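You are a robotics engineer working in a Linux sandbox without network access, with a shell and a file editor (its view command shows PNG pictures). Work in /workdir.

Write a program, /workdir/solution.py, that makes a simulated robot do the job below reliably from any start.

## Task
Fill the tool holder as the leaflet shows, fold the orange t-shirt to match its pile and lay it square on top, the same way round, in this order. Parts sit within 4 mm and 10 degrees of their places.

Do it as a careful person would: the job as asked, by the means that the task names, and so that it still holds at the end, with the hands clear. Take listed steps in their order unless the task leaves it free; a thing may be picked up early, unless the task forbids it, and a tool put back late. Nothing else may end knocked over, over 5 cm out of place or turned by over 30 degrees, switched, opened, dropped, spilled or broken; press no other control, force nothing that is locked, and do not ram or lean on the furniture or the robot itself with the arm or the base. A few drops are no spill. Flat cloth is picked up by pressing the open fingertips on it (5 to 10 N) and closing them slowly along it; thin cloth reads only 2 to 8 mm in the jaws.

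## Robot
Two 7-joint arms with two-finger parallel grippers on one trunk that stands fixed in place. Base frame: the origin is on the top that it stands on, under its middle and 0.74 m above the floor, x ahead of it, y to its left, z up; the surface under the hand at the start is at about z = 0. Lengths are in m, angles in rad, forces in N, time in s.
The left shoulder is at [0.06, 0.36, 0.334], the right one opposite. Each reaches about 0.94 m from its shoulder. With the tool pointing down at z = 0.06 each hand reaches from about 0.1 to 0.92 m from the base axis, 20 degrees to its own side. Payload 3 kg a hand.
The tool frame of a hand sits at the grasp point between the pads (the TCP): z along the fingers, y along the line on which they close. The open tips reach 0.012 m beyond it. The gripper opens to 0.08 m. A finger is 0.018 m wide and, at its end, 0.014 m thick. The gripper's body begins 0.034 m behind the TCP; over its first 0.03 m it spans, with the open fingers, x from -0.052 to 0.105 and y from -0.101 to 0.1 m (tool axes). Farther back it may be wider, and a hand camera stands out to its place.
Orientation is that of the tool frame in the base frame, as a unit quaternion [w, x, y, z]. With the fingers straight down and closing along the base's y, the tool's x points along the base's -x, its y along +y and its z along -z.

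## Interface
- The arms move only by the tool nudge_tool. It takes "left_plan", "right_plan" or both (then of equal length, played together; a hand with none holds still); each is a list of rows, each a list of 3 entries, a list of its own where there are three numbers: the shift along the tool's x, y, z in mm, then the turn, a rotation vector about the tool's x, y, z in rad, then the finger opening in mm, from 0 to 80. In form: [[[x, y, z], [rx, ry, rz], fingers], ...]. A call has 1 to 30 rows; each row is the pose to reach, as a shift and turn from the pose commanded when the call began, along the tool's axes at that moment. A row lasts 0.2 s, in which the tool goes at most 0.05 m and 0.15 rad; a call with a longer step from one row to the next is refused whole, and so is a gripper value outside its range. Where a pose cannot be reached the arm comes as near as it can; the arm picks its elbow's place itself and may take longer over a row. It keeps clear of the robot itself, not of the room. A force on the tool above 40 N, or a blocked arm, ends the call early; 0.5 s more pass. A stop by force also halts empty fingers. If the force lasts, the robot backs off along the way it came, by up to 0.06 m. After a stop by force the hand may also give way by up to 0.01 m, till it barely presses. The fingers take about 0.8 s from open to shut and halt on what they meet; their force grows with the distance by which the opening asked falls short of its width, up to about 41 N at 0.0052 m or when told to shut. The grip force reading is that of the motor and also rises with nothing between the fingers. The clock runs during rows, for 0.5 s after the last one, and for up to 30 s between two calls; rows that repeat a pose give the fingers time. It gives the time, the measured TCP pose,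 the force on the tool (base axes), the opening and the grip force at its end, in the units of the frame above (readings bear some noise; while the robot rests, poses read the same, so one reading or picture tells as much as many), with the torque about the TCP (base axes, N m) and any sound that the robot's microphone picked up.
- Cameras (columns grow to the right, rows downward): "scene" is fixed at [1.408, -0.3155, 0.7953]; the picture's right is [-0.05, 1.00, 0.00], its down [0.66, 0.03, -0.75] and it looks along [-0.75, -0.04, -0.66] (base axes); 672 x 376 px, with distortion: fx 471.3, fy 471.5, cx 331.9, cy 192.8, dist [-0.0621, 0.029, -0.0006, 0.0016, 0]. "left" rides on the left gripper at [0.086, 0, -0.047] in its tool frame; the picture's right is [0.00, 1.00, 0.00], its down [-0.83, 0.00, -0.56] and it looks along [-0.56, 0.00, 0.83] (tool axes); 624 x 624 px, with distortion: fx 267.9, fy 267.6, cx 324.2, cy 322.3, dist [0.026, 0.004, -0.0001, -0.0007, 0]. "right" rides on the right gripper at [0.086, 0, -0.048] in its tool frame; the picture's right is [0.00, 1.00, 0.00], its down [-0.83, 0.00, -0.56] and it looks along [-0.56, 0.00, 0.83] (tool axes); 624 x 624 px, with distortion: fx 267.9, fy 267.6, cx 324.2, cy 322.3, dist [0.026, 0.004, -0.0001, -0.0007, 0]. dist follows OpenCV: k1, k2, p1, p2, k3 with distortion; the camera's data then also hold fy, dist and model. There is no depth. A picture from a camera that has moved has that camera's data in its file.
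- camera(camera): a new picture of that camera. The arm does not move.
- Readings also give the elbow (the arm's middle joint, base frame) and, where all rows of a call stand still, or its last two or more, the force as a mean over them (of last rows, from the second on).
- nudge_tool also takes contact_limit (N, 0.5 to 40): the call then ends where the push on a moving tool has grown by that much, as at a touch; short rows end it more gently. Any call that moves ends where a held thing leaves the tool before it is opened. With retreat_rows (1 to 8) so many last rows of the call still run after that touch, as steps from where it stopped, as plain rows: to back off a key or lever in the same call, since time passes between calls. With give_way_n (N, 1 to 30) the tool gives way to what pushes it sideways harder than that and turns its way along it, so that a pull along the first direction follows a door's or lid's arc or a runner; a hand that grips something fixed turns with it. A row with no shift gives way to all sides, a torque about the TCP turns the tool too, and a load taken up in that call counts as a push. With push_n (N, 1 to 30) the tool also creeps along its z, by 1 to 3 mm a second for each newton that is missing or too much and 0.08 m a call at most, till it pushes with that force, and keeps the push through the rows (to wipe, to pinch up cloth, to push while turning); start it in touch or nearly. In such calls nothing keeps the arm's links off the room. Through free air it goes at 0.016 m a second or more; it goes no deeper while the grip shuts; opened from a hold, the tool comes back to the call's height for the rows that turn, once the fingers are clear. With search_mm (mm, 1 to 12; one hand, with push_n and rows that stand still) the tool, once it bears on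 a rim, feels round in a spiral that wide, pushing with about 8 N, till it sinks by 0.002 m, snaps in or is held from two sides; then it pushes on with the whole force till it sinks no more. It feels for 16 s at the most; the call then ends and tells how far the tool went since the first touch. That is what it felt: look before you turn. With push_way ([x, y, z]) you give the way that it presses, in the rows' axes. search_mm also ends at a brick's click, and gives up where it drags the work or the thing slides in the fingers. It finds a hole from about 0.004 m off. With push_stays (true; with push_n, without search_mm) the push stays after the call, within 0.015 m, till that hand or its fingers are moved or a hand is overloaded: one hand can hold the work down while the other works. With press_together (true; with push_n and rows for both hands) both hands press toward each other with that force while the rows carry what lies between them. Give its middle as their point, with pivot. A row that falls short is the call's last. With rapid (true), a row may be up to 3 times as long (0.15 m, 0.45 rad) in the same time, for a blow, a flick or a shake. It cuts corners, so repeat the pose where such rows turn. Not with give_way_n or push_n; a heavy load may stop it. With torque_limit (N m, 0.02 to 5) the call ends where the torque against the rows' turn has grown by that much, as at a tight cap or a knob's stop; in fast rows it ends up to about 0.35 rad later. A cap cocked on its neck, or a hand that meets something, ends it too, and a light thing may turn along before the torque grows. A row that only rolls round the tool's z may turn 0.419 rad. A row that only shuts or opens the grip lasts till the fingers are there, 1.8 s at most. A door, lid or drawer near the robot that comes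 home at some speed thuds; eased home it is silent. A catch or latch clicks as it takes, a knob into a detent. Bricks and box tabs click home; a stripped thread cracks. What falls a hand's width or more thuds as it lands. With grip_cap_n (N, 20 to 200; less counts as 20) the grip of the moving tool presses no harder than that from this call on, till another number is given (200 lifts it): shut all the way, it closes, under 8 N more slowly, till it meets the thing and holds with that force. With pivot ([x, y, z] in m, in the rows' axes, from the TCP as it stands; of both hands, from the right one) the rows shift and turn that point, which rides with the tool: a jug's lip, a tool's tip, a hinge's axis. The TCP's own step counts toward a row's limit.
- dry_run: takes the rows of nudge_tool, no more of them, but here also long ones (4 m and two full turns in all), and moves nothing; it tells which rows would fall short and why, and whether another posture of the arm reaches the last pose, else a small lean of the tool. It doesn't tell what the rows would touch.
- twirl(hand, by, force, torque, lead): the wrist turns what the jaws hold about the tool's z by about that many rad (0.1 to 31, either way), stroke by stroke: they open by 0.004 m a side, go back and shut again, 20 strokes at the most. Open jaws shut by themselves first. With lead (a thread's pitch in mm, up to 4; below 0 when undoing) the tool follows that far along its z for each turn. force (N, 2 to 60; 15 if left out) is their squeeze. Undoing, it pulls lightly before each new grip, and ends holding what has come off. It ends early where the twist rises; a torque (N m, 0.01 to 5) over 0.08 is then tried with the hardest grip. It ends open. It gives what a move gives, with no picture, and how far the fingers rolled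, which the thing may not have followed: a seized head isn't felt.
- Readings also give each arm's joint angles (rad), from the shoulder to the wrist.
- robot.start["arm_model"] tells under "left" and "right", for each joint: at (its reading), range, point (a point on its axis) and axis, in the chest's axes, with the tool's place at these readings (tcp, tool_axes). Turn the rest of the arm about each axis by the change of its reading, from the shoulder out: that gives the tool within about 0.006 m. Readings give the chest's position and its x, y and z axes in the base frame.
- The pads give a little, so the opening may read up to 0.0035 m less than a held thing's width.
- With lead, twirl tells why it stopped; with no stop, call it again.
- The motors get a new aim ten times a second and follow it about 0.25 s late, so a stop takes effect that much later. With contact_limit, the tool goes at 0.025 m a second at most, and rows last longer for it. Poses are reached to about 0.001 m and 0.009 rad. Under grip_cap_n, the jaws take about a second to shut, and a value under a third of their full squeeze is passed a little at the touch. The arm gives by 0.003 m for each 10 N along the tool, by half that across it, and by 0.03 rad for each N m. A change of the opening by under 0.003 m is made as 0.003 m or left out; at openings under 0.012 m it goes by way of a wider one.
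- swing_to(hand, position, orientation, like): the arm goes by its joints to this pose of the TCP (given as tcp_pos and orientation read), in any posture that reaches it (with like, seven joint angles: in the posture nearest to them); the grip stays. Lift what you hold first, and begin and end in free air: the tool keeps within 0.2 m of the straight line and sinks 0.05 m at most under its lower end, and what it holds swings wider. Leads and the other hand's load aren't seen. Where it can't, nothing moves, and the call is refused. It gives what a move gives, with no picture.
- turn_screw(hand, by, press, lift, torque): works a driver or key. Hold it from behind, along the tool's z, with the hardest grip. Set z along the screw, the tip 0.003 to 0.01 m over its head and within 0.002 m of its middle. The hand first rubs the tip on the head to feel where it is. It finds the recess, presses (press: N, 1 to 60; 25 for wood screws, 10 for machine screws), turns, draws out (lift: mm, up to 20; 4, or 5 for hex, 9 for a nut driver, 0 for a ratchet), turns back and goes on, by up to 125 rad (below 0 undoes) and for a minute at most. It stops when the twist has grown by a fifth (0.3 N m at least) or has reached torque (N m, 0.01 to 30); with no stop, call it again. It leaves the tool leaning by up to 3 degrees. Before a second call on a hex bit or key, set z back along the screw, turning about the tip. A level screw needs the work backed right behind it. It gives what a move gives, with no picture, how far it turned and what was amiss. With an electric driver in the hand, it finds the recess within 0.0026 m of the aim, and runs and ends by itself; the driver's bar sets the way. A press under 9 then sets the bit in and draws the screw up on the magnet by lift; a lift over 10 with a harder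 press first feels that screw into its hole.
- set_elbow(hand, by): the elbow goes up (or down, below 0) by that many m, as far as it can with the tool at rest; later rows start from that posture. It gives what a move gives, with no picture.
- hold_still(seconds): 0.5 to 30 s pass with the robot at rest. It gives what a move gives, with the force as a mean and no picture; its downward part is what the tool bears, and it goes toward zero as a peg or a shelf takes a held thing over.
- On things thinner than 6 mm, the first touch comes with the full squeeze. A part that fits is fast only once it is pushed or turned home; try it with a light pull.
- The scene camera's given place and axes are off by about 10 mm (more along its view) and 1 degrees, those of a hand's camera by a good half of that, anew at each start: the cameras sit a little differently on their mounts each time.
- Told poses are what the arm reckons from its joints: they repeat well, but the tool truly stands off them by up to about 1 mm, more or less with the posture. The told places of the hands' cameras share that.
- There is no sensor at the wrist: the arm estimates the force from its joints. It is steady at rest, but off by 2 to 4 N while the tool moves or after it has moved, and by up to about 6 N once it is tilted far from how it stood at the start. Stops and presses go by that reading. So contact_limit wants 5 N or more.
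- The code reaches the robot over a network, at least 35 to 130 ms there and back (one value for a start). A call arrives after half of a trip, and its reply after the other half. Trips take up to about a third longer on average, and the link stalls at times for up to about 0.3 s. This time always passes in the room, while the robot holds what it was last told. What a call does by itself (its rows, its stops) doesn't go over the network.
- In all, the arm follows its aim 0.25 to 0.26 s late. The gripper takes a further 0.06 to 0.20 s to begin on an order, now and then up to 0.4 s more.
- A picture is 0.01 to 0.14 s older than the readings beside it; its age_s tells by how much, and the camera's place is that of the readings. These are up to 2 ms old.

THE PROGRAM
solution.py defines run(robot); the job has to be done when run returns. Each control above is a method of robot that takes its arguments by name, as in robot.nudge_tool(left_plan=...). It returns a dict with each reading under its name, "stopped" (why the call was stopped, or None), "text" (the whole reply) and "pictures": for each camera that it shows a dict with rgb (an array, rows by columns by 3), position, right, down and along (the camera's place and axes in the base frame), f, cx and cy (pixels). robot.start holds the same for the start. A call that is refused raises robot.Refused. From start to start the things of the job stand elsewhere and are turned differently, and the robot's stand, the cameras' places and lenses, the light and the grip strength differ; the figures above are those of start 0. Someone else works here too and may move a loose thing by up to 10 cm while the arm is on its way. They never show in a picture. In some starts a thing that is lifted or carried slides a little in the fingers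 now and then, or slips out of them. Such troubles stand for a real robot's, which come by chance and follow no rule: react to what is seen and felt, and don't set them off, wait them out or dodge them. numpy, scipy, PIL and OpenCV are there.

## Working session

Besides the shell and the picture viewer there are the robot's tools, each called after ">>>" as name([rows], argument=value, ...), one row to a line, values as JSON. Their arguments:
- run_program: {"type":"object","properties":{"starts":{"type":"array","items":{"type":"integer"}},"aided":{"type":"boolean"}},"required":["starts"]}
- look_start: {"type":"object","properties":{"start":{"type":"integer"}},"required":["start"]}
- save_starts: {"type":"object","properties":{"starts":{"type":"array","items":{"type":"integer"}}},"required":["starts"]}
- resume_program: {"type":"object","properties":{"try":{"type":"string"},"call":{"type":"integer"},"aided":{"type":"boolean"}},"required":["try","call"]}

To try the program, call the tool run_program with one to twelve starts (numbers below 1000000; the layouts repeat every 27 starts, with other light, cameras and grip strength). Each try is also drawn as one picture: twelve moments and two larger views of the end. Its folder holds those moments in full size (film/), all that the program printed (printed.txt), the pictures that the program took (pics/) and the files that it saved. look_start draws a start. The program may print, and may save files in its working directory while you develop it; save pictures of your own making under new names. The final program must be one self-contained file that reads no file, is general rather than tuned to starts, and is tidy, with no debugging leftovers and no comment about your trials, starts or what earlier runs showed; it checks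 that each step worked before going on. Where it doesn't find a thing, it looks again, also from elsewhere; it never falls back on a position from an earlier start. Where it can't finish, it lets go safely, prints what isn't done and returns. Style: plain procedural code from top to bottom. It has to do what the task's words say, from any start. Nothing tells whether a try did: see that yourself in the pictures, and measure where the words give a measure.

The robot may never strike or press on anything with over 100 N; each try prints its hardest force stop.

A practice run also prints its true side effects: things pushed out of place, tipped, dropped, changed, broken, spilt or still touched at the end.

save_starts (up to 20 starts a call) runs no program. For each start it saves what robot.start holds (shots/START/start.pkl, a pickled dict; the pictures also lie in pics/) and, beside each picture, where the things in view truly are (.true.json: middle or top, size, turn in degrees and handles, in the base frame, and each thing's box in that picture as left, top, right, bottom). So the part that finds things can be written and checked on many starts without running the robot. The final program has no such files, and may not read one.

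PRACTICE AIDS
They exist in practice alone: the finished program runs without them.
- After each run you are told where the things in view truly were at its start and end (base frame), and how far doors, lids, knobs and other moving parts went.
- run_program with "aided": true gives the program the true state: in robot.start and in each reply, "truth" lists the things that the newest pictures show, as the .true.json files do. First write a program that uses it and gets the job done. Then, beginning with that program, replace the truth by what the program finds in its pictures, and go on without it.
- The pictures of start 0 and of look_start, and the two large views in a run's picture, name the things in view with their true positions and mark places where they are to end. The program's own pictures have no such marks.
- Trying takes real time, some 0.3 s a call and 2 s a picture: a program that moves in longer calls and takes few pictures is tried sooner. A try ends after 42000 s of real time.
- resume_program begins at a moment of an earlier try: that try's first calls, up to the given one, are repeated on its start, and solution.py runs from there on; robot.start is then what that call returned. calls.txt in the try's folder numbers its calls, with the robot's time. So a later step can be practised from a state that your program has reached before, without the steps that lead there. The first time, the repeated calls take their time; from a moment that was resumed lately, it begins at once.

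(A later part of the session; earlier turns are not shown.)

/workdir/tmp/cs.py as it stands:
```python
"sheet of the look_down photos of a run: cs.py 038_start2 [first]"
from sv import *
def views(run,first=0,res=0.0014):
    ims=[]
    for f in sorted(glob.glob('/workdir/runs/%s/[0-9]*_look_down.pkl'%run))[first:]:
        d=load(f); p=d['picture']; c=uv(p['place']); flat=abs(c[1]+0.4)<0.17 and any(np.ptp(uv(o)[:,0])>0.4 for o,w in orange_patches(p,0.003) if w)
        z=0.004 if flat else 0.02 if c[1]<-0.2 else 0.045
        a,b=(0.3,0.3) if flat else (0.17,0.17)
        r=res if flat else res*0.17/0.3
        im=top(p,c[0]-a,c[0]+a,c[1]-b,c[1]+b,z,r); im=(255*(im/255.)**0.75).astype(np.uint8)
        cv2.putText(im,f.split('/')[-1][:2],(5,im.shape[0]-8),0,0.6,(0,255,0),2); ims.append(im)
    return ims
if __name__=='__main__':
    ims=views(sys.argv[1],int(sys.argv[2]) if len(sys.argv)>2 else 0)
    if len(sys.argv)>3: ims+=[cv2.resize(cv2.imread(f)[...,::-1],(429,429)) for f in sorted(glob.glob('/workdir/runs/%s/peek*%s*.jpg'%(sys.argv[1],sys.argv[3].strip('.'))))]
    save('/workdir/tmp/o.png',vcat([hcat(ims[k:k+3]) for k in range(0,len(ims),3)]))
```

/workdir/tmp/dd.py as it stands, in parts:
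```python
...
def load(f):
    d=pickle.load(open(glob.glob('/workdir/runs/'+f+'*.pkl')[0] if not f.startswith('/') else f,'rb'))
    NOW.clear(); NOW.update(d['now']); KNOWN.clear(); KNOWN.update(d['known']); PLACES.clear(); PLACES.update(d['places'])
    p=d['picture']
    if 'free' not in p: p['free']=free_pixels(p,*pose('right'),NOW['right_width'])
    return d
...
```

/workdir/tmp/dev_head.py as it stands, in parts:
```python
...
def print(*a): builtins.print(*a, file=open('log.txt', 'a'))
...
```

```bash
cd /workdir/tmp; python3 cs.py 042_start2 3 on; ls ../runs/042_start2 ../runs/042_start2/film; cat ../src/c_find.py ../src/d_tools.py
```

```text
../runs/042_start2:
00_find_shirts.pkl
01_look_down.pkl
02_look_down.pkl
03_look_down.pkl
04_look_down.pkl
05_look_down.pkl
06_look_down.pkl
07_look_down.pkl
calls.txt
film
film.png
log.txt
peek_07_on_left.jpg
peek_07_on_right.jpg
pics
printed.txt
solution.py
state_a.pkl
state_b.pkl
state_c.pkl
state_d.pkl
state_e.pkl
state_f.pkl

../runs/042_start2/film:
00_305s.png
01_322s.png
02_322s.png
03_347s.png
04_368s.png
05_387s.png
06_387s.png
07_408s.png
08_431s.png
09_455s.png
10_455s.png
11_459s.png


# ---------------------------------------------------------------- finding the holder

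# The holder's frame has x from the row of holes toward the pockets and y from the crayons toward the flask.
BLOCK = np.array([0.0775, 0.110, 0.050])  # half width, half length, height
# Each tool in the leaflet's order: the middle of its hole, the hole's radius and the height of its floor.
SEATS = {'white crayon': (-0.0425, -0.0851, 0.0101, 0.008), 'black crayon': (-0.0425, -0.0381, 0.0101, 0.008),
         'plumb bob': (-0.0425, 0.015, 0.0147, 0.004), 'chalk flask': (-0.0425, 0.075, 0.0186, 0.008),
         'chalk reel': (0.0375, -0.0203, 0.027, 0.037), 'pocket tape': (0.0375, 0.070, 0.0266, 0.037)}
LOOKOUTS = [(0.68, -0.42, 0), (0.62, -0.2, 0), (0.72, -0.5, 135), (0.7, -0.3, 135), (0.5, -0.35, 45)]  # x, y, yaw


def on_holder(points, holder=None):
    x, y, yaw = KNOWN['holder'] if holder is None else holder
    return np.asarray(points) @ turn(UP, np.degrees(yaw)).T + [x, y, 0]


def holder_outline():
    """Points on the rims of the block and its holes, and the rims' directions there."""
    corners = np.array([[-1, -1, 1], [1, -1, 1], [1, 1, 1], [-1, 1, 1]]) * BLOCK
    curves = [np.linspace(corners[k - 1], corners[k], 26)[1:-1] for k in range(4)]
    for name, (x, y, radius, _) in SEATS.items():
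        rim = ring(radius, BLOCK[2]) + [x, y, 0]
        if name == 'chalk reel':
            curves += [np.linspace((x + side * 0.0257, y - 0.0084, BLOCK[2]), (x + side * 0.009, y - 0.0727, BLOCK[2]), 10)[1:-1]
                       for side in (-1, 1)]
            rim = rim[:11]
        curves.append(rim)
    tangents = np.vstack([np.gradient(curve, axis=0, edge_order=2) for curve in curves])
    return np.vstack(curves), tangents / np.linalg.norm(tangents, axis=1, keepdims=True)


def spot_holder(picture, middle, span, yaws):
    """The best match of a wooden block with a row of dark holes, as (score, (x, y, yaw))."""
    count = int(span / 0.002) + 75
    offsets = grid(*[np.arange(-count, count + 1) * 0.002] * 2)
    pixels = project(picture, at_height(offsets + middle[:2], BLOCK[2]))
    warm, _, light = sample(tones(picture['rgb']), pixels).transpose(2, 0, 1)
    free = sample(picture['free'], pixels)
    wood = np.clip(warm / 0.3, -1, 1) * free
    dark = np.clip((cv2.GaussianBlur(light, (0, 0), 7) - cv2.GaussianBlur(light, (0, 0), 1.5)) / 0.35, -1, 1) * free
    matches = []
    for yaw in yaws:
        local = offsets[count - 75:count + 76, count - 75:count + 76] @ turn(UP, np.degrees(yaw))[:2, :2]
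        outside = (abs(local) - BLOCK[:2]).max(2)
        rim = 1.0 * (abs(outside + 0.0075) < 0.0075) - (abs(outside - 0.0125) < 0.0075)
        holes = [np.linalg.norm(local - [x, y], axis=2) < 0.7 * radius for x, y, radius, _ in list(SEATS.values())[:4]]
        score = cv2.filter2D(wood, -1, rim / abs(rim).sum()) + cv2.filter2D(dark, -1, sum(k / k.sum() for k in holes) / 4)
        score = score[75:-75, 75:-75]
        matches.append((score.max(), np.r_[offsets[75:-75, 75:-75].reshape(-1, 2)[score.argmax()] + middle[:2], yaw]))
    return max(matches, key=lambda match: match[0])


def calibrate(pictures, holder):
    """Fits the camera's mount and the holder's pose to the holder's rims; also gives the share of them that fit."""
    play_in_mount = np.array([0.006, 0.006, 0.01, 0.01, 0.01, 0.01])
    seen = [project(picture, at_height(spot_holder(picture, holder, 0.04, holder[2] + np.radians([-4, -2, 0, 2, 4]))[1], BLOCK[2]))
            for picture in pictures]

    def middle_misses(x):
        return np.concatenate([project(mounted(picture, x), at_height(x[6:], BLOCK[2])) - pixel
                               for picture, pixel in zip(pictures, seen)] + [3 * x[:6] / play_in_mount])

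    def rim_misses(x):
        return np.concatenate([((project(mounted(picture, x), on_holder(points, x[6:])) - pixels) * normals).sum(1)[good]
                               for picture, (pixels, normals, good) in zip(pictures, edges)] + [0.3 * x[:6] / play_in_mount])

    points, tangents = holder_outline()
    x = np.r_[least_squares(middle_misses, np.r_[np.zeros(6), holder[:2]], x_scale=0.01).x, holder[2]]
    for reach in (12, 9, 6, 4, 3, 2):
        edges = [edges_near(mounted(picture, x), on_holder(points, x[6:]), on_holder(tangents, (0, 0, x[8])), reach)
                 for picture in pictures]
        fit = least_squares(rim_misses, x, loss='cauchy', f_scale=max(0.4, reach / 6), x_scale=0.01)
        x = fit.x
    return x[:6], x[6:], np.sum(abs(fit.fun) < 0.7) / len(pictures) / len(points)


def obstacles(without=None):
    """Points on all that the hands must keep off: the camera post, the holder, the leaflet, the pile and the tools."""
    clouds = [np.vstack([ring(0.045 if z < 0.1 else 0.025, z, 8) for z in np.arange(0, 0.8, 0.03)]) + [0.007, -0.007, 0]]
    if 'holder' in KNOWN:
        top = at_height(grid(np.linspace(-1, 1, 17), np.linspace(-1, 1, 23)).reshape(-1, 2), 1.0) * BLOCK
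        y, z = grid(np.arange(-0.35, 0.24, 0.02), np.arange(0, 0.28, 0.02)).reshape(-1, 2).T
        clouds += [on_holder(top), on_holder(np.c_[-0.115 - 0.6 * z, y, z])]
    if 'pile' in KNOWN:
        clouds += [at_height(KNOWN['pile'][0] + ring(radius, 0), 0.045) for radius in (0.04, 0.08, 0.12)]
    return np.vstack(clouds + [tool_points(name) @ axes.T + foot for name, (foot, axes) in PLACES.items() if name != without])


def find_holder(robot):
    """Finds the holder and, from several views of it, how the camera sits on the hand."""
    for x, y, yaw in LOOKOUTS:
        travel(robot, 'right', np.array([x, y, 0.25]), down(yaw), obstacles())
        pictures = [photo(robot)]
        score, holder = spot_holder(pictures[0], np.array([x, y]), 0.25, np.radians(np.arange(0, 360, 5)))
        if score < 0.6:
            continue
        KNOWN['holder'] = holder
        for side in (-90, 0, 90):
            travel(robot, 'right', at_height(holder, 0.16), down(np.degrees(holder[2]) + side), obstacles())
            pictures.append(photo(robot))
        mount, holder, share = calibrate(pictures, holder)
        if share > 0.5:
            KNOWN.update(mount=mount, holder=holder, bench=bench_tone(pictures[0]))
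            return
    raise RuntimeError('the holder was not found')


# ---------------------------------------------------------------- finding the tools

def lathed(corners, *profile):
    return np.array([ring(radius, z, corners) for radius, z in profile])


# Each tool as it stands in the holder: convex parts, given as stacks of rings, by their colours.
# The reel's x points to its round end.
CRAYON = lathed(6, (0.0101, 0), (0.0101, 0.096), (0.003, 0.112))
TEARDROP = np.vstack([np.roll(ring(0.026, 0, 24), 7, 0)[:15], [[-0.072, 0.008, 0], [-0.072, -0.008, 0]]])
PARTS = {'white crayon': {'grey': CRAYON}, 'black crayon': {'grey': CRAYON},
         'plumb bob': {'brass': lathed(6, (0.001, 0), (0.0146, 0.022), (0.0146, 0.0745), (0.009, 0.08)),
                       'grey': lathed(12, (0.0064, 0.08), (0.0064, 0.089))},
         'chalk flask': {'blue': lathed(20, (0.018, 0), (0.018, 0.0665), (0.0116, 0.077)),
                         'red': lathed(20, (0.0115, 0.077), (0.0115, 0.081), (0.003, 0.102))},
         'chalk reel': {'red': np.array([TEARDROP, TEARDROP + [0, 0, 0.0275]]), 'grey': lathed(20, (0.012, 0.0275), (0.012, 0.029))},
         'pocket tape': {'green': lathed(24, (0.026, 0), (0.026, 0.028)), 'grey': lathed(20, (0.0168, 0.0285), (0.0168, 0.03))}}
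RODS = ('white crayon', 'black crayon', 'plumb bob')
FLAT = ('chalk reel', 'pocket tape')


def body(name):
    return next(iter(PARTS[name].values())).reshape(-1, 3)


def tool_points(name):
    """Points spread over a tool's surface, in its own frame."""
    clouds = []
    for part in PARTS[name].values():
        rings = np.concatenate([part, part[-1:] * [0, 0, 1]])
        clouds += [np.linspace(a, b, 2 + int(abs(a - b).max() / 0.01)).reshape(-1, 3) for a, b in zip(rings, rings[1:])]
    cloud = np.vstack(clouds)
    return cloud[np.unique(np.round(cloud / 0.005), axis=0, return_index=True)[1]]


def is_lying(axes):
    return abs(axes[2, 2]) < 0.7


def resting(name, x, lying, z):
    """The pose of a tool that stands or lies at the height z with its middle and yaw given by x."""
    axes = turn(UP, np.degrees(x[2]))
    if lying:
        axes = axes @ np.array([[0, 0, 1], [0, -1, 0], [1, 0, 0]])
    middle = axes @ (body(name).min(0) + body(name).max(0)) / 2
    return np.array([x[0] - middle[0], x[1] - middle[1], z - 0.85 ** (name in RODS) * (body(name) @ axes[2]).min()]), axes


def evidence(name, picture, hues):
    """For each part of a tool, the row sums of a map: 1 where its colour shows, -1 where it plainly does not."""
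    maps = {}
    for colour in PARTS[name]:
        others = sum(hues[other] for other in PARTS[name] if other != colour) if not maps else 0
        against = np.clip(1 - hues[colour] - others, 0, 1) * (0.15 + 0.85 * hues['lit'])
        maps[colour] = np.cumsum((hues[colour] - against) * picture['free'], 1)
    return maps


def fit_to(name, picture, maps, foot, axes):
    """The evidence inside a tool's outline at this pose, and the outline's area."""
    return np.sum([cover(maps[colour], project(picture, part.reshape(-1, 3) @ axes.T + foot)) for colour, part in PARTS[name].items()], 0)


def best_fit(score, x, steps):
    simplex = np.vstack([x, x + np.diag(steps)])
    return minimize(lambda x: -score(x), x, method='Nelder-Mead', options={'initial_simplex': simplex, 'xatol': 2e-4, 'fatol': 1, 'maxfev': 250}).x


@cache
def wireframe(name):
    """Points along the edges of a tool's parts, the edges' directions and the normals of the faces on their two sides."""
    rows = []
    for part in PARTS[name].values():
        hull = ConvexHull(part.reshape(-1, 3))
        for face, k in np.ndindex(hull.neighbors.shape):
            a, b = hull.points[np.delete(hull.simplices[face], k)]
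            normals, length = hull.equations[[face, hull.neighbors[face, k]], :3], np.linalg.norm(b - a)
            if face < hull.neighbors[face, k] and normals[0] @ normals[1] < 0.999:
                rows += [(a + t * (b - a), (b - a) / length, *normals) for t in np.arange(0.5, 1 + length // 0.003) / (1 + length // 0.003)]
    return np.array(rows).transpose(1, 0, 2)


def edge_fit(name, picture, edges, poses):
    """For each of some nearby poses, how well the tool's outline and creases lie on the picture's edges; 1 is perfect."""
    points, tangents, *normals = wireframe(name)
    foot, axes = poses[len(poses) // 2]
    one, other = ((((picture['place'] - foot) @ axes - points) * normal).sum(1) > 0 for normal in normals)
    shown = (one != other) | (one & ((normals[0] * normals[1]).sum(1) < 0.93))
    points, tangents = points[shown], tangents[shown]
    along = (project(picture, (points + 1e-3 * tangents) @ axes.T + foot) - project(picture, points @ axes.T + foot)) @ [1, 1j]
    found = sample(edges, project(picture, np.array([points @ axes.T + foot for foot, axes in poses])))
    return -((found @ [1, -1j]) @ (along ** 2 / abs(along))).real / abs(along).sum()


def is_pale(picture, hues, foot, axes):
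    """Tells a white crayon that lies at this pose from a black one, in sun or shade."""
    line = foot + np.linspace(0.01, 0.09, 15)[:, None] * axes[:, 2]
    light = [sample(hues['light'], project(picture, line + side * axes[:, 1] + z * UP))[:, 0]
             for side, z in ((-0.006, 0.005), (0, 0.0085), (0.006, 0.005), (-0.022, -0.008), (0.022, -0.008))]
    return np.median(2 * np.median(light[:3], 0) - np.mean(light[3:], 0)) > -0.5


def candidates(name, picture, hues, lying, z):
    """Spots at the height z where a tool's colour gathers."""
    local = at_height(grid(np.arange(-0.2, 0.4, 0.003), np.arange(-0.33, 0.6, 0.003)), z + (0.01 if lying else 0.025))
    spots = on_holder(local)
    top = sample(hues[next(iter(PARTS[name]))] * picture['free'], project(picture, spots))
    blobs = cv2.GaussianBlur(top, (0, 0), 5) - cv2.GaussianBlur(top, (0, 0), 15)
    over_holder = (abs(local[..., :2]) < BLOCK[:2]).all(2)
    peaks = (blobs == cv2.dilate(blobs, np.ones((9, 9)))) & (blobs > 0.04) & (over_holder == (z > 0))
    peaks &= (local[..., 0] > -0.12) | (local[..., 1] > 0.25)
    return spots[peaks][np.argsort(-blobs[peaks])[:12]]


def match_near(name, picture, hues, maps, place_of, leeway):
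    """The pose place_of(x), x within the leeway, that fits best by edges and colours, and its likeness; 1 is perfect."""
    def likeness(x):
        total, area = fit_to(name, picture, maps, *place_of(x))
        return 0.7 * edge_fit(name, picture, hues['edges'], [place_of(x)])[0] + 0.3 * total / area

    near = np.array(list(product(*[np.linspace(-1, 1, count) for count in (17, 11, 7)]))) * leeway
    fits = edge_fit(name, picture, hues['edges'], [place_of(x) for x in near])
    x = best_fit(likeness, max(near[np.argsort(-fits)[:12]], key=likeness), np.array(leeway) / 8)
    return likeness(x), place_of(x)


def matches_at(name, picture, hues, maps, spot, lying, z):
    """The poses near a spot in which a tool shows best, one for each way round, as (likeness, (foot, axes))."""
    def coverage(x):
        return fit_to(name, picture, maps, *resting(name, x, lying, z))[0]

    matches = []
    for yaws in np.linspace(0, 2 * np.pi, 25)[:-1].reshape(2, -1) if lying or name == 'chalk reel' else [[0]]:
        rough = best_fit(coverage, max((np.r_[spot[:2], yaw] for yaw in yaws), key=coverage), [0.008, 0.008, 0.15])
        frame = turn(UP, np.degrees(rough[2]))
        score, place = match_near(name, picture, hues, maps, lambda x: resting(name, rough + frame @ x, lying, z), [0.009, 0.005, 0.06])
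        if 'crayon' not in name or is_pale(picture, hues, *place) == (name == 'white crayon'):
            matches.append((score - 0.1 * (z > 0) - 0.1 * (lying and name not in RODS), place))
    return matches


def spot_tool(name, picture, hues):
    """The pose in which a loose tool shows best in the picture, or None."""
    maps, matches = evidence(name, picture, hues), [(0.6 if 'crayon' in name else 0.3, None)]
    for lying, z in product([True] if name in RODS else [False, True] if name == 'chalk flask' else [False], (0, BLOCK[2])):
        for spot in candidates(name, picture, hues, lying, z):
            matches += matches_at(name, picture, hues, maps, spot, lying, z)
    return max(matches, key=lambda match: match[0])[1]


def spot_tools(picture):
    """Notes where the loose tools are that the picture shows."""
< truncated lines 300-320 >
...not within a few mm of the pose expected."""
    ahead = np.cross(pose('right')[1][:, 1], UP)
    middle = foot + axes @ body(name).mean(0)

    def place_of(x):
        spin = turn(UP, np.degrees(x[2]) * (is_lying(axes) or name == 'chalk reel'))
        return middle + x[0] * ahead + x[1] * np.cross(UP, ahead) + spin @ (foot - middle), spin @ axes

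    hues = colours(picture)
    score, place = match_near(name, picture, hues, evidence(name, picture, hues), place_of, [0.012, 0.006, 0.06])
    return place if score > 0.4 and np.linalg.norm(place[0] - foot) < 0.012 else None


# ---------------------------------------------------------------- seating the tools

def opening_for(name):
    return 2300 * SEATS[name][2] + 7


def grips(name, lying):
    """Ways to hold a tool: their costs, and the hand's places and axes in the tool's own frame.

    Those that cost 1 or more only serve to shift the tool on the bench.
    """
    if lying:
        spots = {'plumb bob': (0.069, 0.064, 0.04), 'chalk flask': (0.058, 0.035, 0.015)}.get(name, (0.076, 0.084, 0.05, 0.02))
        leans = (24, 18, 12) if name == 'plumb bob' else (18, 12, 6)
        ways = [((leans[0] - lean) / 40 + 0.1 * k, along, 0, down(180, lean)) for k, along in enumerate(spots[:2]) for lean in leans]
        ways += [(1 - lean / 200 + abs(slant) / 50, along, 0, down(yaw + slant, lean))
                 for along in spots for yaw in (0, 180) for slant in (0, -15, 15) for lean in (0, -20, -40)]
    elif name == 'chalk flask':
        ways = [(abs(lean + 50) / 100, 0, 0.06, down(0, lean)) for lean in (-40, -50, -65)]
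    elif name == 'chalk reel':
        ways = [(abs(lean) / 80 + (abs(slant) / 20) ** 2, 0, 0.029, down(yaw + slant, lean))
                for yaw in (0, 180) for slant in (0, -7, 7, -14, 14, -28, 28, -40, 40) for lean in (0, 10, -10, -20, -30, -45)]
    else:
        ways = [(abs(lean) / 80, 0, 0.029, down(0, lean)) for lean in (0, -10, -25, -40)]
    foot, axes = resting(name, np.zeros(3), lying, 0)
    places = [at_height(foot + along * axes[:, 2], max(z, lowest_point(hand, opening_for(name)) + 0.0012)) for _, along, z, hand in ways]
    return np.array([way[0] for way in ways]), (places - foot) @ axes, axes.T @ np.array([way[3] for way in ways])


def easiest(name, holds, foot, axes, spins, lifts=(0,), opening=None):
    """For each hold, the best way to have the hand on the tool at a pose that may be spun about the vertical and lifted.

    Gives the costs, the tool's poses and the arm's postures; a cost over 2 means that there is no way.
    """
    cloud, count, opening = obstacles(name), len(holds[0]), opening_for(name) if opening is None else opening
    spun = np.array([turn(UP, spin) @ axes for spin in spins])
    places = foot + np.einsum('sij,hj->hsi', spun, holds[0]).reshape(-1, 3)
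    hands = (spun @ holds[1][:, None]).reshape(-1, 3, 3)
    heights = np.r_[lifts, max(lifts) + np.array([0.015, 0.035, 0.06])]
    rooms = np.array([hand_room(places + z * UP, hands, opening, cloud) for z in heights])
    rooms = np.minimum.accumulate(rooms[::-1])[::-1][:len(lifts)]
    costs = np.interp(rooms, [-0.02, 0, 0.003, 0.008, 0.025], [12, 2, 0.6, 0.15, 0]) + 35 * np.array(lifts)[:, None]
    lift, cost, q = np.take(lifts, costs.argmin(0)), costs.min(0), np.zeros((len(places), 7))
    clear = cost < 2
    if clear.any():
        q[clear], effort = postures('right', (places + lift[:, None] * UP)[clear], hands[clear], cloud)
        cost[clear] += effort
    best = cost.reshape(count, -1).argmin(1)
    index = np.arange(count) * len(spins) + best
    return cost[index], [(foot + z * UP, frame) for z, frame in zip(lift[index], spun[best])], q[index]


def ways_to_seat(name, holds):
    floor = SEATS[name][3]
    return easiest(name, holds, *seat_of(name), [0] if name == 'chalk reel' else range(0, 360, 8),
                   np.arange(0.001, min(0.026, BLOCK[2] - floor - 0.005), 0.002))


def ways_to_shift(name, holds, lying):
    """The best ways to put the tool down in easy reach, on the clearest spot before the holder."""
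    yaw = KNOWN['holder'][2] + (not lying) * np.pi / 2
    spots = [resting(name, np.r_[on_holder([x, y, 0])[:2], yaw], lying, 0) for x in (0.15, 0.18) for y in np.arange(0.16, -0.1, -0.03)]
    cloud = obstacles(name)
    rooms = [np.linalg.norm((tool_points(name) @ axes.T + foot)[::5, None] - cloud, axis=2).min() for foot, axes in spots]
    return easiest(name, holds, *spots[np.minimum(rooms, 0.045).argmax()], (0, -15, 15) if lying or name == 'chalk reel' else range(0, 360, 15))


def plan_pick(name, tried):
    """The hold, the tool's pose and the arm's posture for picking a tool up, and whether it can then be seated; or None."""
    foot, axes = PLACES[name]
    lying = is_lying(axes)
    costs, *holds = grips(name, lying)
    picks, poses, q = easiest(name, holds, foot, axes, [0] if lying or name == 'chalk reel' else range(0, 360, 12))
    for direct in (True, False) if foot[2] < 0.02 else (False,):
        usable = np.flatnonzero((picks < 2) & ((costs < 1) | (not direct)))
        if len(usable):
            some = [hold[usable] for hold in holds]
            puts = (ways_to_seat(name, some) if direct else ways_to_shift(name, some, lying))[0]
            puts += [0.3 * tried.count(k) * (1 + tried.count(k)) for k in usable]
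            if puts.min() < 1.6:
                tried.append(usable[np.argmin(costs[usable] + picks[usable] + puts + 9 * (puts >= 1.6))])
                return (holds[0][tried[-1]], holds[1][tried[-1]]), poses[tried[-1]], q[tried[-1]], direct
    return None


def hand_on(hold, foot, axes):
    return foot + axes @ hold[0], axes @ hold[1]


def settle(robot, place, axes):
    """Moves the right hand to a pose and takes out what is left over."""
    for _ in range(3):
        if not move(robot, 'right', place, axes, step=0.015):
            return False
        if np.linalg.norm(pose('right')[0] - place) < 6e-4 and angle_between(pose('right')[1], axes) < 0.4:
            break
    return True


def holding(name):
    return abs(NOW['right_width'] - 2 * SEATS[name][2] + 0.002) < 0.008


def let_go(robot, name):
    set_fingers(robot, 'right', min(1000 * NOW['right_width'] + 5, opening_for(name)))
    set_fingers(robot, 'right', opening_for(name))
    rise(robot, 'right', pose('right')[0][2] + 0.07)


def pick_up(robot, name, hold, foot, axes, q):
    """Takes a tool with about the hold planned. Gives the hold that it has, or None where it came up empty."""
    place, hand = hand_on(hold, foot, axes)
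    if not travel(robot, 'right', place + 0.06 * UP, hand, obstacles(), q):
        return None
    set_fingers(robot, 'right', opening_for(name))
    seen = look_again(name, photo(robot), foot, axes) if foot[2] < 0.02 else (foot, axes)
    if seen is None:
        return None
    place, hand = hand_on(hold, *seen)
    move(robot, 'right', place + 0.045 * UP, hand)
    if move(robot, 'right', place + 0.001 * UP, hand, step=0.005, contact_limit=8) and settle(robot, place, hand):
        set_fingers(robot, 'right', 0)
        hold = (pose('right')[0] - seen[0]) @ seen[1], seen[1].T @ pose('right')[1]
        if holding(name) and move(robot, 'right', place + 0.03 * UP, step=0.015):
            return hold
    let_go(robot, name)
    return None


def carry(robot, name, hold, foot, axes, q):
    """Carries the held tool to a pose in free air."""
    place, hand = hand_on(hold, foot, axes)
    load = (tool_points(name) - hold[0]) @ hold[1]
    return travel(robot, 'right', place, hand, obstacles(name), q, load) and settle(robot, place, hand) and holding(name)


def lower_into_hole(robot, place, hand, rim):
    """Lowers the held tool to a place and feels for the hole where the rim stops it; rim is the hand's height then."""
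    for _ in range(2):
        if pose('right')[0][2] > place[2] + 0.002 + 0.1 * (rim - place[2]):
            move(robot, 'right', place, hand, step=0.005, contact_limit=6)
    if pose('right')[0][2] > rim - 0.0035:
        play(robot, {'right': [(*pose('right'), 0)] * 3}, push_n=6, push_way=(-UP @ hand).tolist(), search_mm=7)
    return pose('right')[0][2] < rim - 0.0035


def lower_reel(robot, hold, foot, axes):
    """Sets the reel's round end in, holds it against the pocket's end and sways the tail until that goes in too."""
    place, hand = hand_on(hold, at_height(foot, BLOCK[2] - 0.006) - 0.0005 * axes[:, 0], axes)
    if not lower_into_hole(robot, place, hand, place[2] + 0.006):
        return False
    start = foot + pose('right')[0] - hand_on(hold, foot, axes)[0] + 0.0005 * axes[:, 0]
    heights = np.linspace(start[2], min(start[2], foot[2] + 0.001), 18)
    sways = 2.2 * np.sin(np.arange(18) * np.pi / 4) * ramp(np.arange(18), 16, 8)
    return play(robot, {'right': [(*hand_on(hold, at_height(start, z) + 0.0017 * axes[:, 0], turn(UP, sway) @ axes), 0)
                                  for z, sway in zip(heights, sways)]})


def insert(robot, name, hold):
    """Carries the held tool to its seat and lowers it. Tells whether it went in."""
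    (cost,), ((foot, axes),), (q,) = ways_to_seat(name, [np.array([part]) for part in hold])
    foot = at_height(foot, max(foot[2] - 0.005, SEATS[name][3] + 0.001))
    place, hand = hand_on(hold, foot, axes)
    print('  put', round(cost, 2), 'z', foot[2].round(3), 'heading', round(heading(np.cross(hand[:, 1], UP))))
    if not carry(robot, name, hold, at_height(foot, BLOCK[2] + 0.01), axes, q):
        return False
    if name == 'chalk reel':
        return lower_reel(robot, hold, foot, axes)
    return lower_into_hole(robot, place, hand, place[2] + BLOCK[2] - foot[2])


def set_aside(robot, name, hold, lying):
    """Sets the held tool down on a clear spot of the bench, from where it is easier to take."""
    _, ((foot, axes),), (q,) = ways_to_shift(name, [np.array([part]) for part in hold], lying)
    print('  aside')
    rise(robot, 'right', pose('right')[0][2] + 0.02)
    carry(robot, name, hold, foot + 0.015 * UP, axes, q)
    if holding(name):
        move(robot, 'right', at_height(pose('right')[0], hand_on(hold, foot, axes)[0][2]), step=0.005, contact_limit=6)


def touch(robot, name, point, leans):
    """Brings the shut fingertips down on a point until they feel something. Gives how far above the point that was."""
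    hands = np.array([down(0, lean) for lean in leans])
    offsets = np.array([lowest_point(hand, 0) * UP for hand in hands])
    costs, poses, q = easiest(name, (offsets, hands), point, np.eye(3), range(0, 360, 15), opening=0)
    k = np.argmin(costs + np.abs(leans) / 100)
    place, hand = hand_on((offsets[k], hands[k]), *poses[k])
    set_fingers(robot, 'right', 0)
    if costs[k] > 4 or not travel(robot, 'right', place + 0.025 * UP, hand, obstacles(), q[k]):
        raise RuntimeError(f'the {name} is out of reach')
    move(robot, 'right', place - 0.008 * UP, hand, step=0.003, contact_limit=5)
    return pose('right')[0][2] - place[2]


def lies_flush(robot, name):
    """Feels with the fingertips whether a flat tool lies on its pocket's floor."""
    foot, axes = seat_of(name)
    height = touch(robot, name, foot + axes @ ([-0.045, 0, 0.032] if name == 'chalk reel' else [0, 0, 0.03]), [0, -20])
    print('  touch', round(1000 * height, 1), NOW['right_contact_force'])
    rise(robot, 'right', pose('right')[0][2] + 0.06)
    return height < 0.0035


def drag_clear(robot, name):
    """Draws a tool that the fingers cannot get round a little way toward the free bench, by pressing on it."""
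    foot, axes = PLACES[name]
    points, cloud = tool_points(name) @ axes.T + foot, obstacles(name)
    if np.ptp(points[:, 2]) > 0.05:
        raise RuntimeError(f'there is no way to take the {name}')
    top, cloud = at_height(points.mean(0), points[:, 2].max()), cloud[cloud[:, 2] < 0.06]
    ways = ring(0.045, 0, 16)
    rooms = np.array([[np.linalg.norm((points[::3, None] + part * way - cloud)[..., :2], axis=2).min() for way in ways] for part in (0.4, 1)])
    costs = np.linalg.norm(top + ways - on_holder([0.16, 0.08, top[2]]), axis=1) - 4 * np.minimum(rooms, [[0.01], [0.025]]).sum(0)
    print('  drag', np.round(ways[costs.argmin()], 3))
    touch(robot, name, top, [0, -20, -40, -55])
    move(robot, 'right', pose('right')[0] + ways[costs.argmin()], step=0.005)
    rise(robot, 'right', pose('right')[0][2] + 0.06)


def straighten(robot, name):
    """Sets a tool that stands on its point upright in its hole, with two pinches crosswise."""
    foot, axes = seat_of(name)
    hold = 0.074 * UP, down(0)
    for spins in ((45, 225), (135, 315)):
        (cost,), (seat,), (q,) = easiest(name, [np.array([part]) for part in hold], foot, axes, spins)
        place, hand = hand_on(hold, *seat)
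        print('  straighten', round(cost, 2))
        if travel(robot, 'right', place + 0.06 * UP, hand, obstacles(), q):
            set_fingers(robot, 'right', opening_for(name) + 8)
            if move(robot, 'right', place, hand, step=0.005, contact_limit=8):
                play(robot, {'right': [(place, hand, 0), (place + 0.003 * UP, hand, 0), (place + 0.003 * UP, hand, 0), (place, hand, 0)]})
            let_go(robot, name)


def look_round(robot, name, inserted=False):
    """Looks for a tool, in its seat if it was put there, from one place after another; notes the loose ones too."""
    PLACES.pop(name, None)
    set_fingers(robot, 'right', 80)
    for x, y, yaw in LOOKOUTS:
        travel(robot, 'right', np.array([x, y, 0.25]), down(yaw), obstacles())
        picture = photo(robot)
        if inserted and shows_in_seat(name, picture):
            PLACES[name] = seat_of(name)
            DONE.append(name)
        spot_tools(picture)
        if name in PLACES:
            return
    raise RuntimeError(f'the {name} was not found')


def try_seating(robot, name, hold, place, q, direct):
    """Picks a tool up as planned and puts it in its seat, or else aside. Tells whether it went in."""
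    hold = pick_up(robot, name, hold, *place, q)
    if hold is None:
        return False
    inserted = direct and insert(robot, name, hold)
    print('  lowered', inserted, NOW['right_tcp_pos'][2], NOW['right_contact_force'])
    if not inserted and holding(name):
        set_aside(robot, name, hold, is_lying(place[1]))
    let_go(robot, name)
    if inserted:
        PLACES[name] = seat_of(name)
    return inserted


def seat_tool(robot, name):
    tried = []
    if name not in PLACES:
        look_round(robot, name)
    for _ in range(10):
        plan = plan_pick(name, tried)
        if plan is None:
            drag_clear(robot, name)
        inserted = plan is not None and try_seating(robot, name, *plan)
        if inserted and name == 'plumb bob':
            straighten(robot, name)
        if inserted and name in FLAT and not lies_flush(robot, name):
            continue
        look_round(robot, name, inserted)
        if name in DONE:
            return
    raise RuntimeError(f'the {name} would not go into its seat')
```

View /workdir/tmp/o.png

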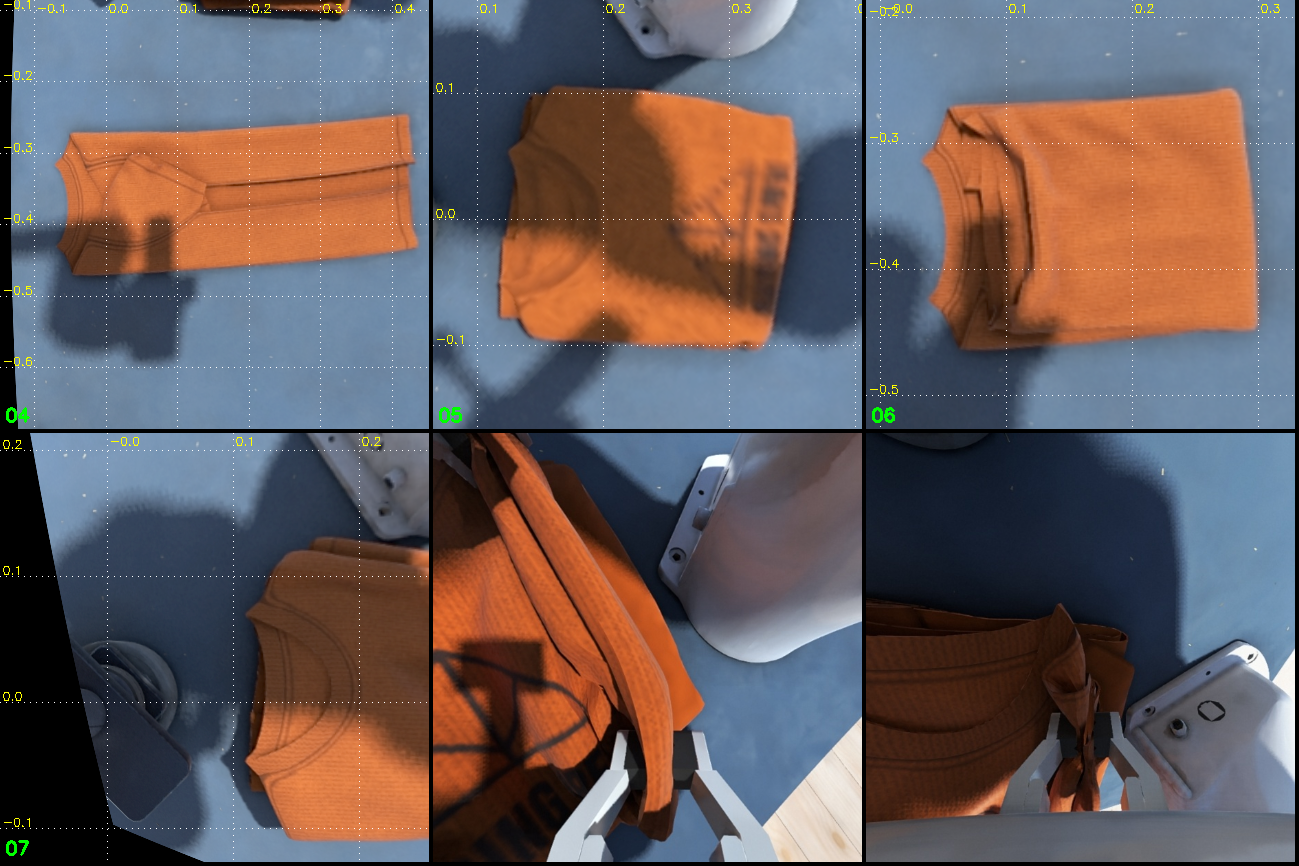

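View /workdir/runs/042_start2/film.png

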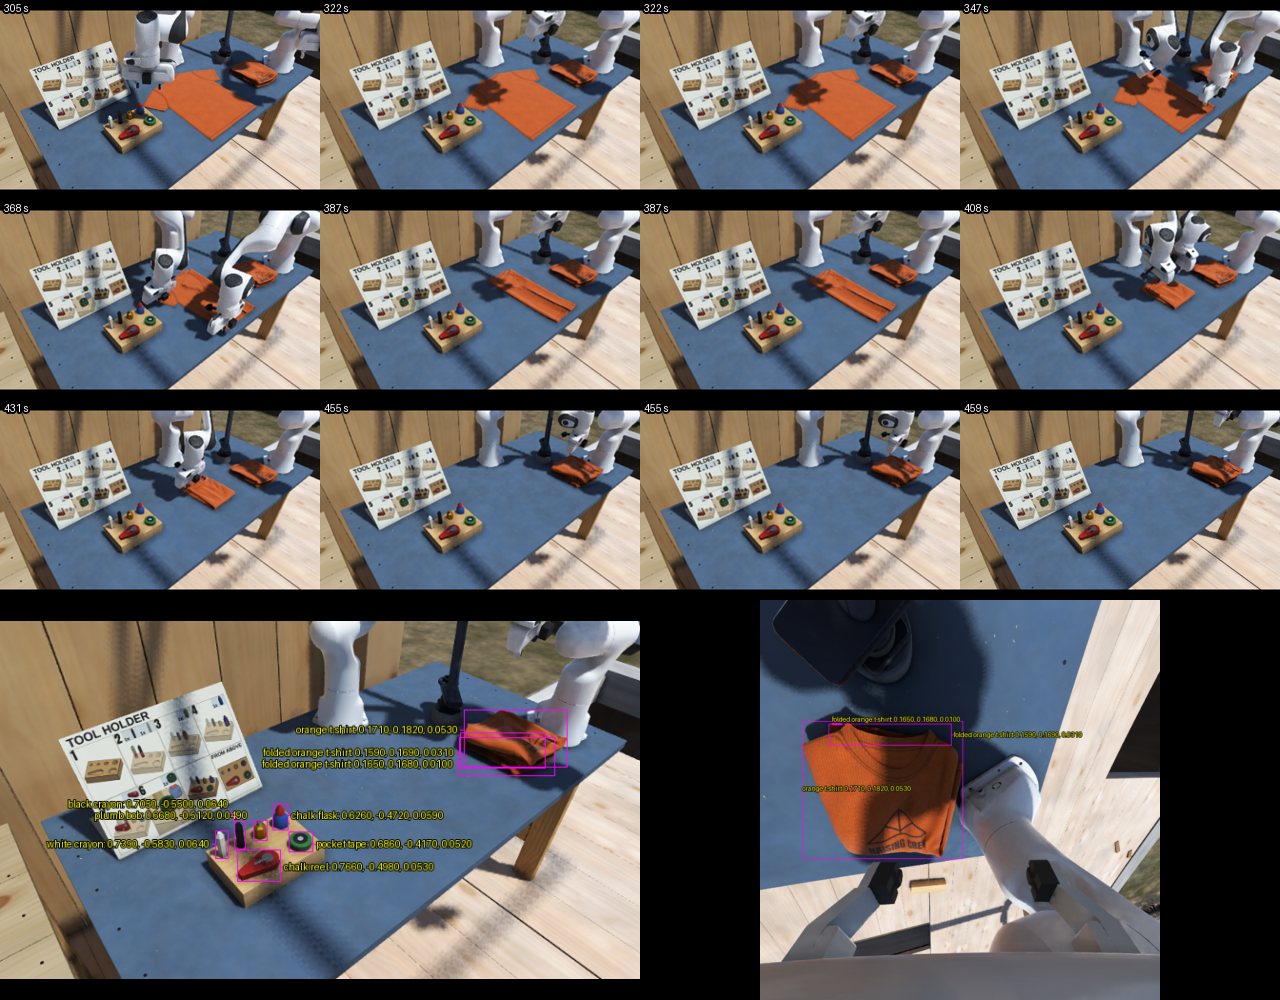

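```bash
cd /workdir; cat runs/042_start2/calls.txt | tail -75 | cut -c1-150; cat tmp/sv.py; cat tmp/dd.py | head -60
```

```text
208 320.7 s nudge_tool
209 321.1 s camera
210 322.4 s nudge_tool
211 324.9 s swing_to
212 325.7 s nudge_tool
213 327.1 s nudge_tool
214 329.3 s swing_to
215 330.1 s nudge_tool
216 333.5 s nudge_tool
217 336.9 s nudge_tool
218 339.1 s nudge_tool
219 339.2 s dry_run
220 346.6 s nudge_tool
221 349.4 s swing_to
222 350.2 s nudge_tool
223 351.2 s nudge_tool
224 353.3 s swing_to
225 354.1 s nudge_tool
226 354.5 s camera
227 355.7 s nudge_tool
228 359.3 s swing_to
229 360.1 s nudge_tool
230 361.3 s nudge_tool
231 363.2 s swing_to
232 364.2 s nudge_tool
233 367.6 s nudge_tool
234 371.0 s nudge_tool
235 371.1 s dry_run
236 378.5 s nudge_tool
237 381.2 s swing_to
238 381.9 s nudge_tool
239 382.9 s nudge_tool
240 384.9 s swing_to
241 385.7 s nudge_tool
242 386.1 s camera
243 387.4 s nudge_tool
244 389.8 s swing_to
245 390.6 s nudge_tool
246 391.8 s nudge_tool
247 395.0 s swing_to
248 395.8 s nudge_tool
249 399.2 s nudge_tool
250 404.8 s nudge_tool
251 404.9 s dry_run
252 405.0 s dry_run
253 407.8 s nudge_tool
254 411.3 s swing_to
255 412.1 s nudge_tool
256 413.1 s nudge_tool
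257 416.1 s swing_to
258 418.9 s swing_to
259 419.8 s nudge_tool
260 420.1 s camera
261 421.0 s nudge_tool
262 423.5 s swing_to
263 424.2 s nudge_tool
264 424.6 s camera
265 425.9 s nudge_tool
266 428.1 s swing_to
267 428.9 s nudge_tool
268 430.6 s nudge_tool
269 434.0 s swing_to
270 435.6 s nudge_tool
271 438.9 s nudge_tool
272 439.1 s dry_run
273 444.6 s nudge_tool
274 444.8 s camera
275 444.9 s camera
276 445.0 s dry_run
277 452.4 s nudge_tool
278 454.8 s swing_to
279 455.6 s nudge_tool
280 456.4 s nudge_tool
281 458.4 s nudge_tool
282 458.8 s camera
from dd import *
EU=np.array([1,1,0])/2**.5; EV=np.array([-1,1,0])/2**.5
def B(u,v,z=0.): return np.multiply.outer(u,EU)+np.multiply.outer(v,EV)+np.multiply.outer(z,UP)
def uv(p): p=np.asarray(p); return np.stack([p[...,:2]@EU[:2],p[...,:2]@EV[:2]],-1)
def oldpic(f):
    r=pickle.load(open(glob.glob('/workdir/runs/'+f+'*.pkl')[0],'rb')); p=list(r['pictures'].values())[0]
    p.setdefault('fy',p['f']); return mounted(p,np.zeros(6))
def top(p,u0,u1,v0,v1,z=0.01,res=0.001,lines=True):
    "columns = u, rows = -v"
    g=grid(np.arange(u0,u1,res),np.arange(v1,v0,-res)); im=sample(p['rgb'],project(p,B(g[...,0],g[...,1],z+0*g[...,0]))).copy()
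    if lines:
        for u in np.arange(np.ceil(u0*10)/10,u1,0.1):
            x=int((u-u0)/res); im[::6,x]=255; cv2.putText(im,'%.1f'%u,(x+2,12),0,0.4,(255,255,0))
        for v in np.arange(np.ceil(v0*10)/10,v1,0.1):
            y=min(int((v1-v)/res),len(im)-1); im[y,::6]=255; cv2.putText(im,'%.1f'%v,(2,y-2),0,0.4,(255,255,0))
    return im
def hcat(ims):
    h=max(i.shape[0] for i in ims); return np.hstack([np.pad(i,((0,h-i.shape[0]),(0,4),(0,0))) for i in ims])
def vcat(ims):
    h=max(i.shape[1] for i in ims); return np.vstack([np.pad(i,((0,4),(0,h-i.shape[1]),(0,0))) for i in ims])
import sys,glob,pickle,time; sys.path.insert(0,'/workdir/tmp')
exec(''.join(open(f).read() for f in sorted(glob.glob('/workdir/src/[a-y]_*.py'))))
np.set_printoptions(linewidth=200,suppress=True,precision=4)
def load(f):
    d=pickle.load(open(glob.glob('/workdir/runs/'+f+'*.pkl')[0] if not f.startswith('/') else f,'rb'))
    NOW.clear(); NOW.update(d['now']); KNOWN.clear(); KNOWN.update(d['known']); PLACES.clear(); PLACES.update(d['places'])
    p=d['picture']
    if 'free' not in p: p['free']=free_pixels(p,*pose('right'),NOW['right_width'])
    return d
def true_thing(name): return next((t for t in NOW['truth'] if t['name']==name),None)
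def save(f,im): cv2.imwrite(f,im[...,::-1])
```

```bash
cd /workdir; ls runs | tail -3; ls runs/042_start2/pics | tail; cat runs/042_start2/printed.txt | tail -30
```

```text
040_start25
041_start2
042_start2
302_right.json
302_right.png
306_right.json
306_right.png
317_right.json
317_right.png
318_left.json
318_left.png
326_right.json
326_right.png
```

```bash
cd /workdir; sed -n 295,325p src/c_find.py; cat shots/2/pics/*scene.true.json | python3 -c "
import json,sys
for t in json.load(sys.stdin):
    if 'shirt' in t['name']: print(json.dumps(t))"
```

```text
Traceback (most recent call last):
  File "<string>", line 4, in <module>
    if 'shirt' in t['name']: print(json.dumps(t))
                  ~^^^^^^^^
TypeError: string indices must be integers, not 'str'
```

```bash
cd /workdir; ls shots/2 shots/2/pics; python3 -c "
import json,glob
d=json.load(open(glob.glob('shots/2/pics/*scene.true.json')[0]))
print(type(d), list(d)[:10])
for k,v in d.items():
    if isinstance(v,list):
        for t in v:
            if isinstance(t,dict) and 'shirt' in t.get('name',''): print(json.dumps(t))
    else: print(k,str(v)[:900])
"; tail -25 src/c_find.py
```

```text
shots/2:
pics
start.pkl

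shots/2/pics:
000_left.json
000_left.png
000_left.true.json
000_right.json
000_right.png
000_right.true.json
000_scene.json
000_scene.png
000_scene.true.json
<class 'dict'> ['time_s', 'things']
time_s 0.0
{"name": "orange t-shirt", "centre": [0.418, -0.19, 0.002], "corners": [[0.473, 0.122, 0.002], [0.134, -0.086, 0.003], [0.522, -0.474, 0.003], [0.73, -0.136, 0.003]], "top_z": 0.007, "own_corners": [[0.473, 0.122, 0.002], [0.73, -0.136, 0.003], [0.522, -0.474, 0.003], [0.134, -0.086, 0.003]], "lies_open": 1.0, "neck": [0.259, -0.349, 0.002], "box": [301, 124, 540, 273]}
    x, y, _, floor = SEATS[name]
    return on_holder([x, y, floor]), turn(UP, np.degrees(KNOWN['holder'][2]) + 90)


def shows_in_seat(name, picture):
    """Tells whether a tool's colours fill its outline where it is to stand out of the holder."""
    (foot, axes), hues = seat_of(name), colours(picture)
    outline = project(picture, np.maximum(tool_points(name) @ axes.T + foot, [-np.inf, -np.inf, BLOCK[2]]))
    total, area = cover(np.cumsum(np.max([hues[colour] for colour in PARTS[name]], 0) * picture['free'], 1), outline)
    print('  in seat', name, round(total / area, 2))
    return total / area > 0.33


def look_again(name, picture, foot, axes):
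    """A tool's pose from close by, or None where it is not within a few mm of the pose expected."""
    ahead = np.cross(pose('right')[1][:, 1], UP)
    middle = foot + axes @ body(name).mean(0)

    def place_of(x):
        spin = turn(UP, np.degrees(x[2]) * (is_lying(axes) or name == 'chalk reel'))
        return middle + x[0] * ahead + x[1] * np.cross(UP, ahead) + spin @ (foot - middle), spin @ axes

    hues = colours(picture)
    score, place = match_near(name, picture, hues, evidence(name, picture, hues), place_of, [0.012, 0.006, 0.06])
    return place if score > 0.4 and np.linalg.norm(place[0] - foot) < 0.012 else None
```

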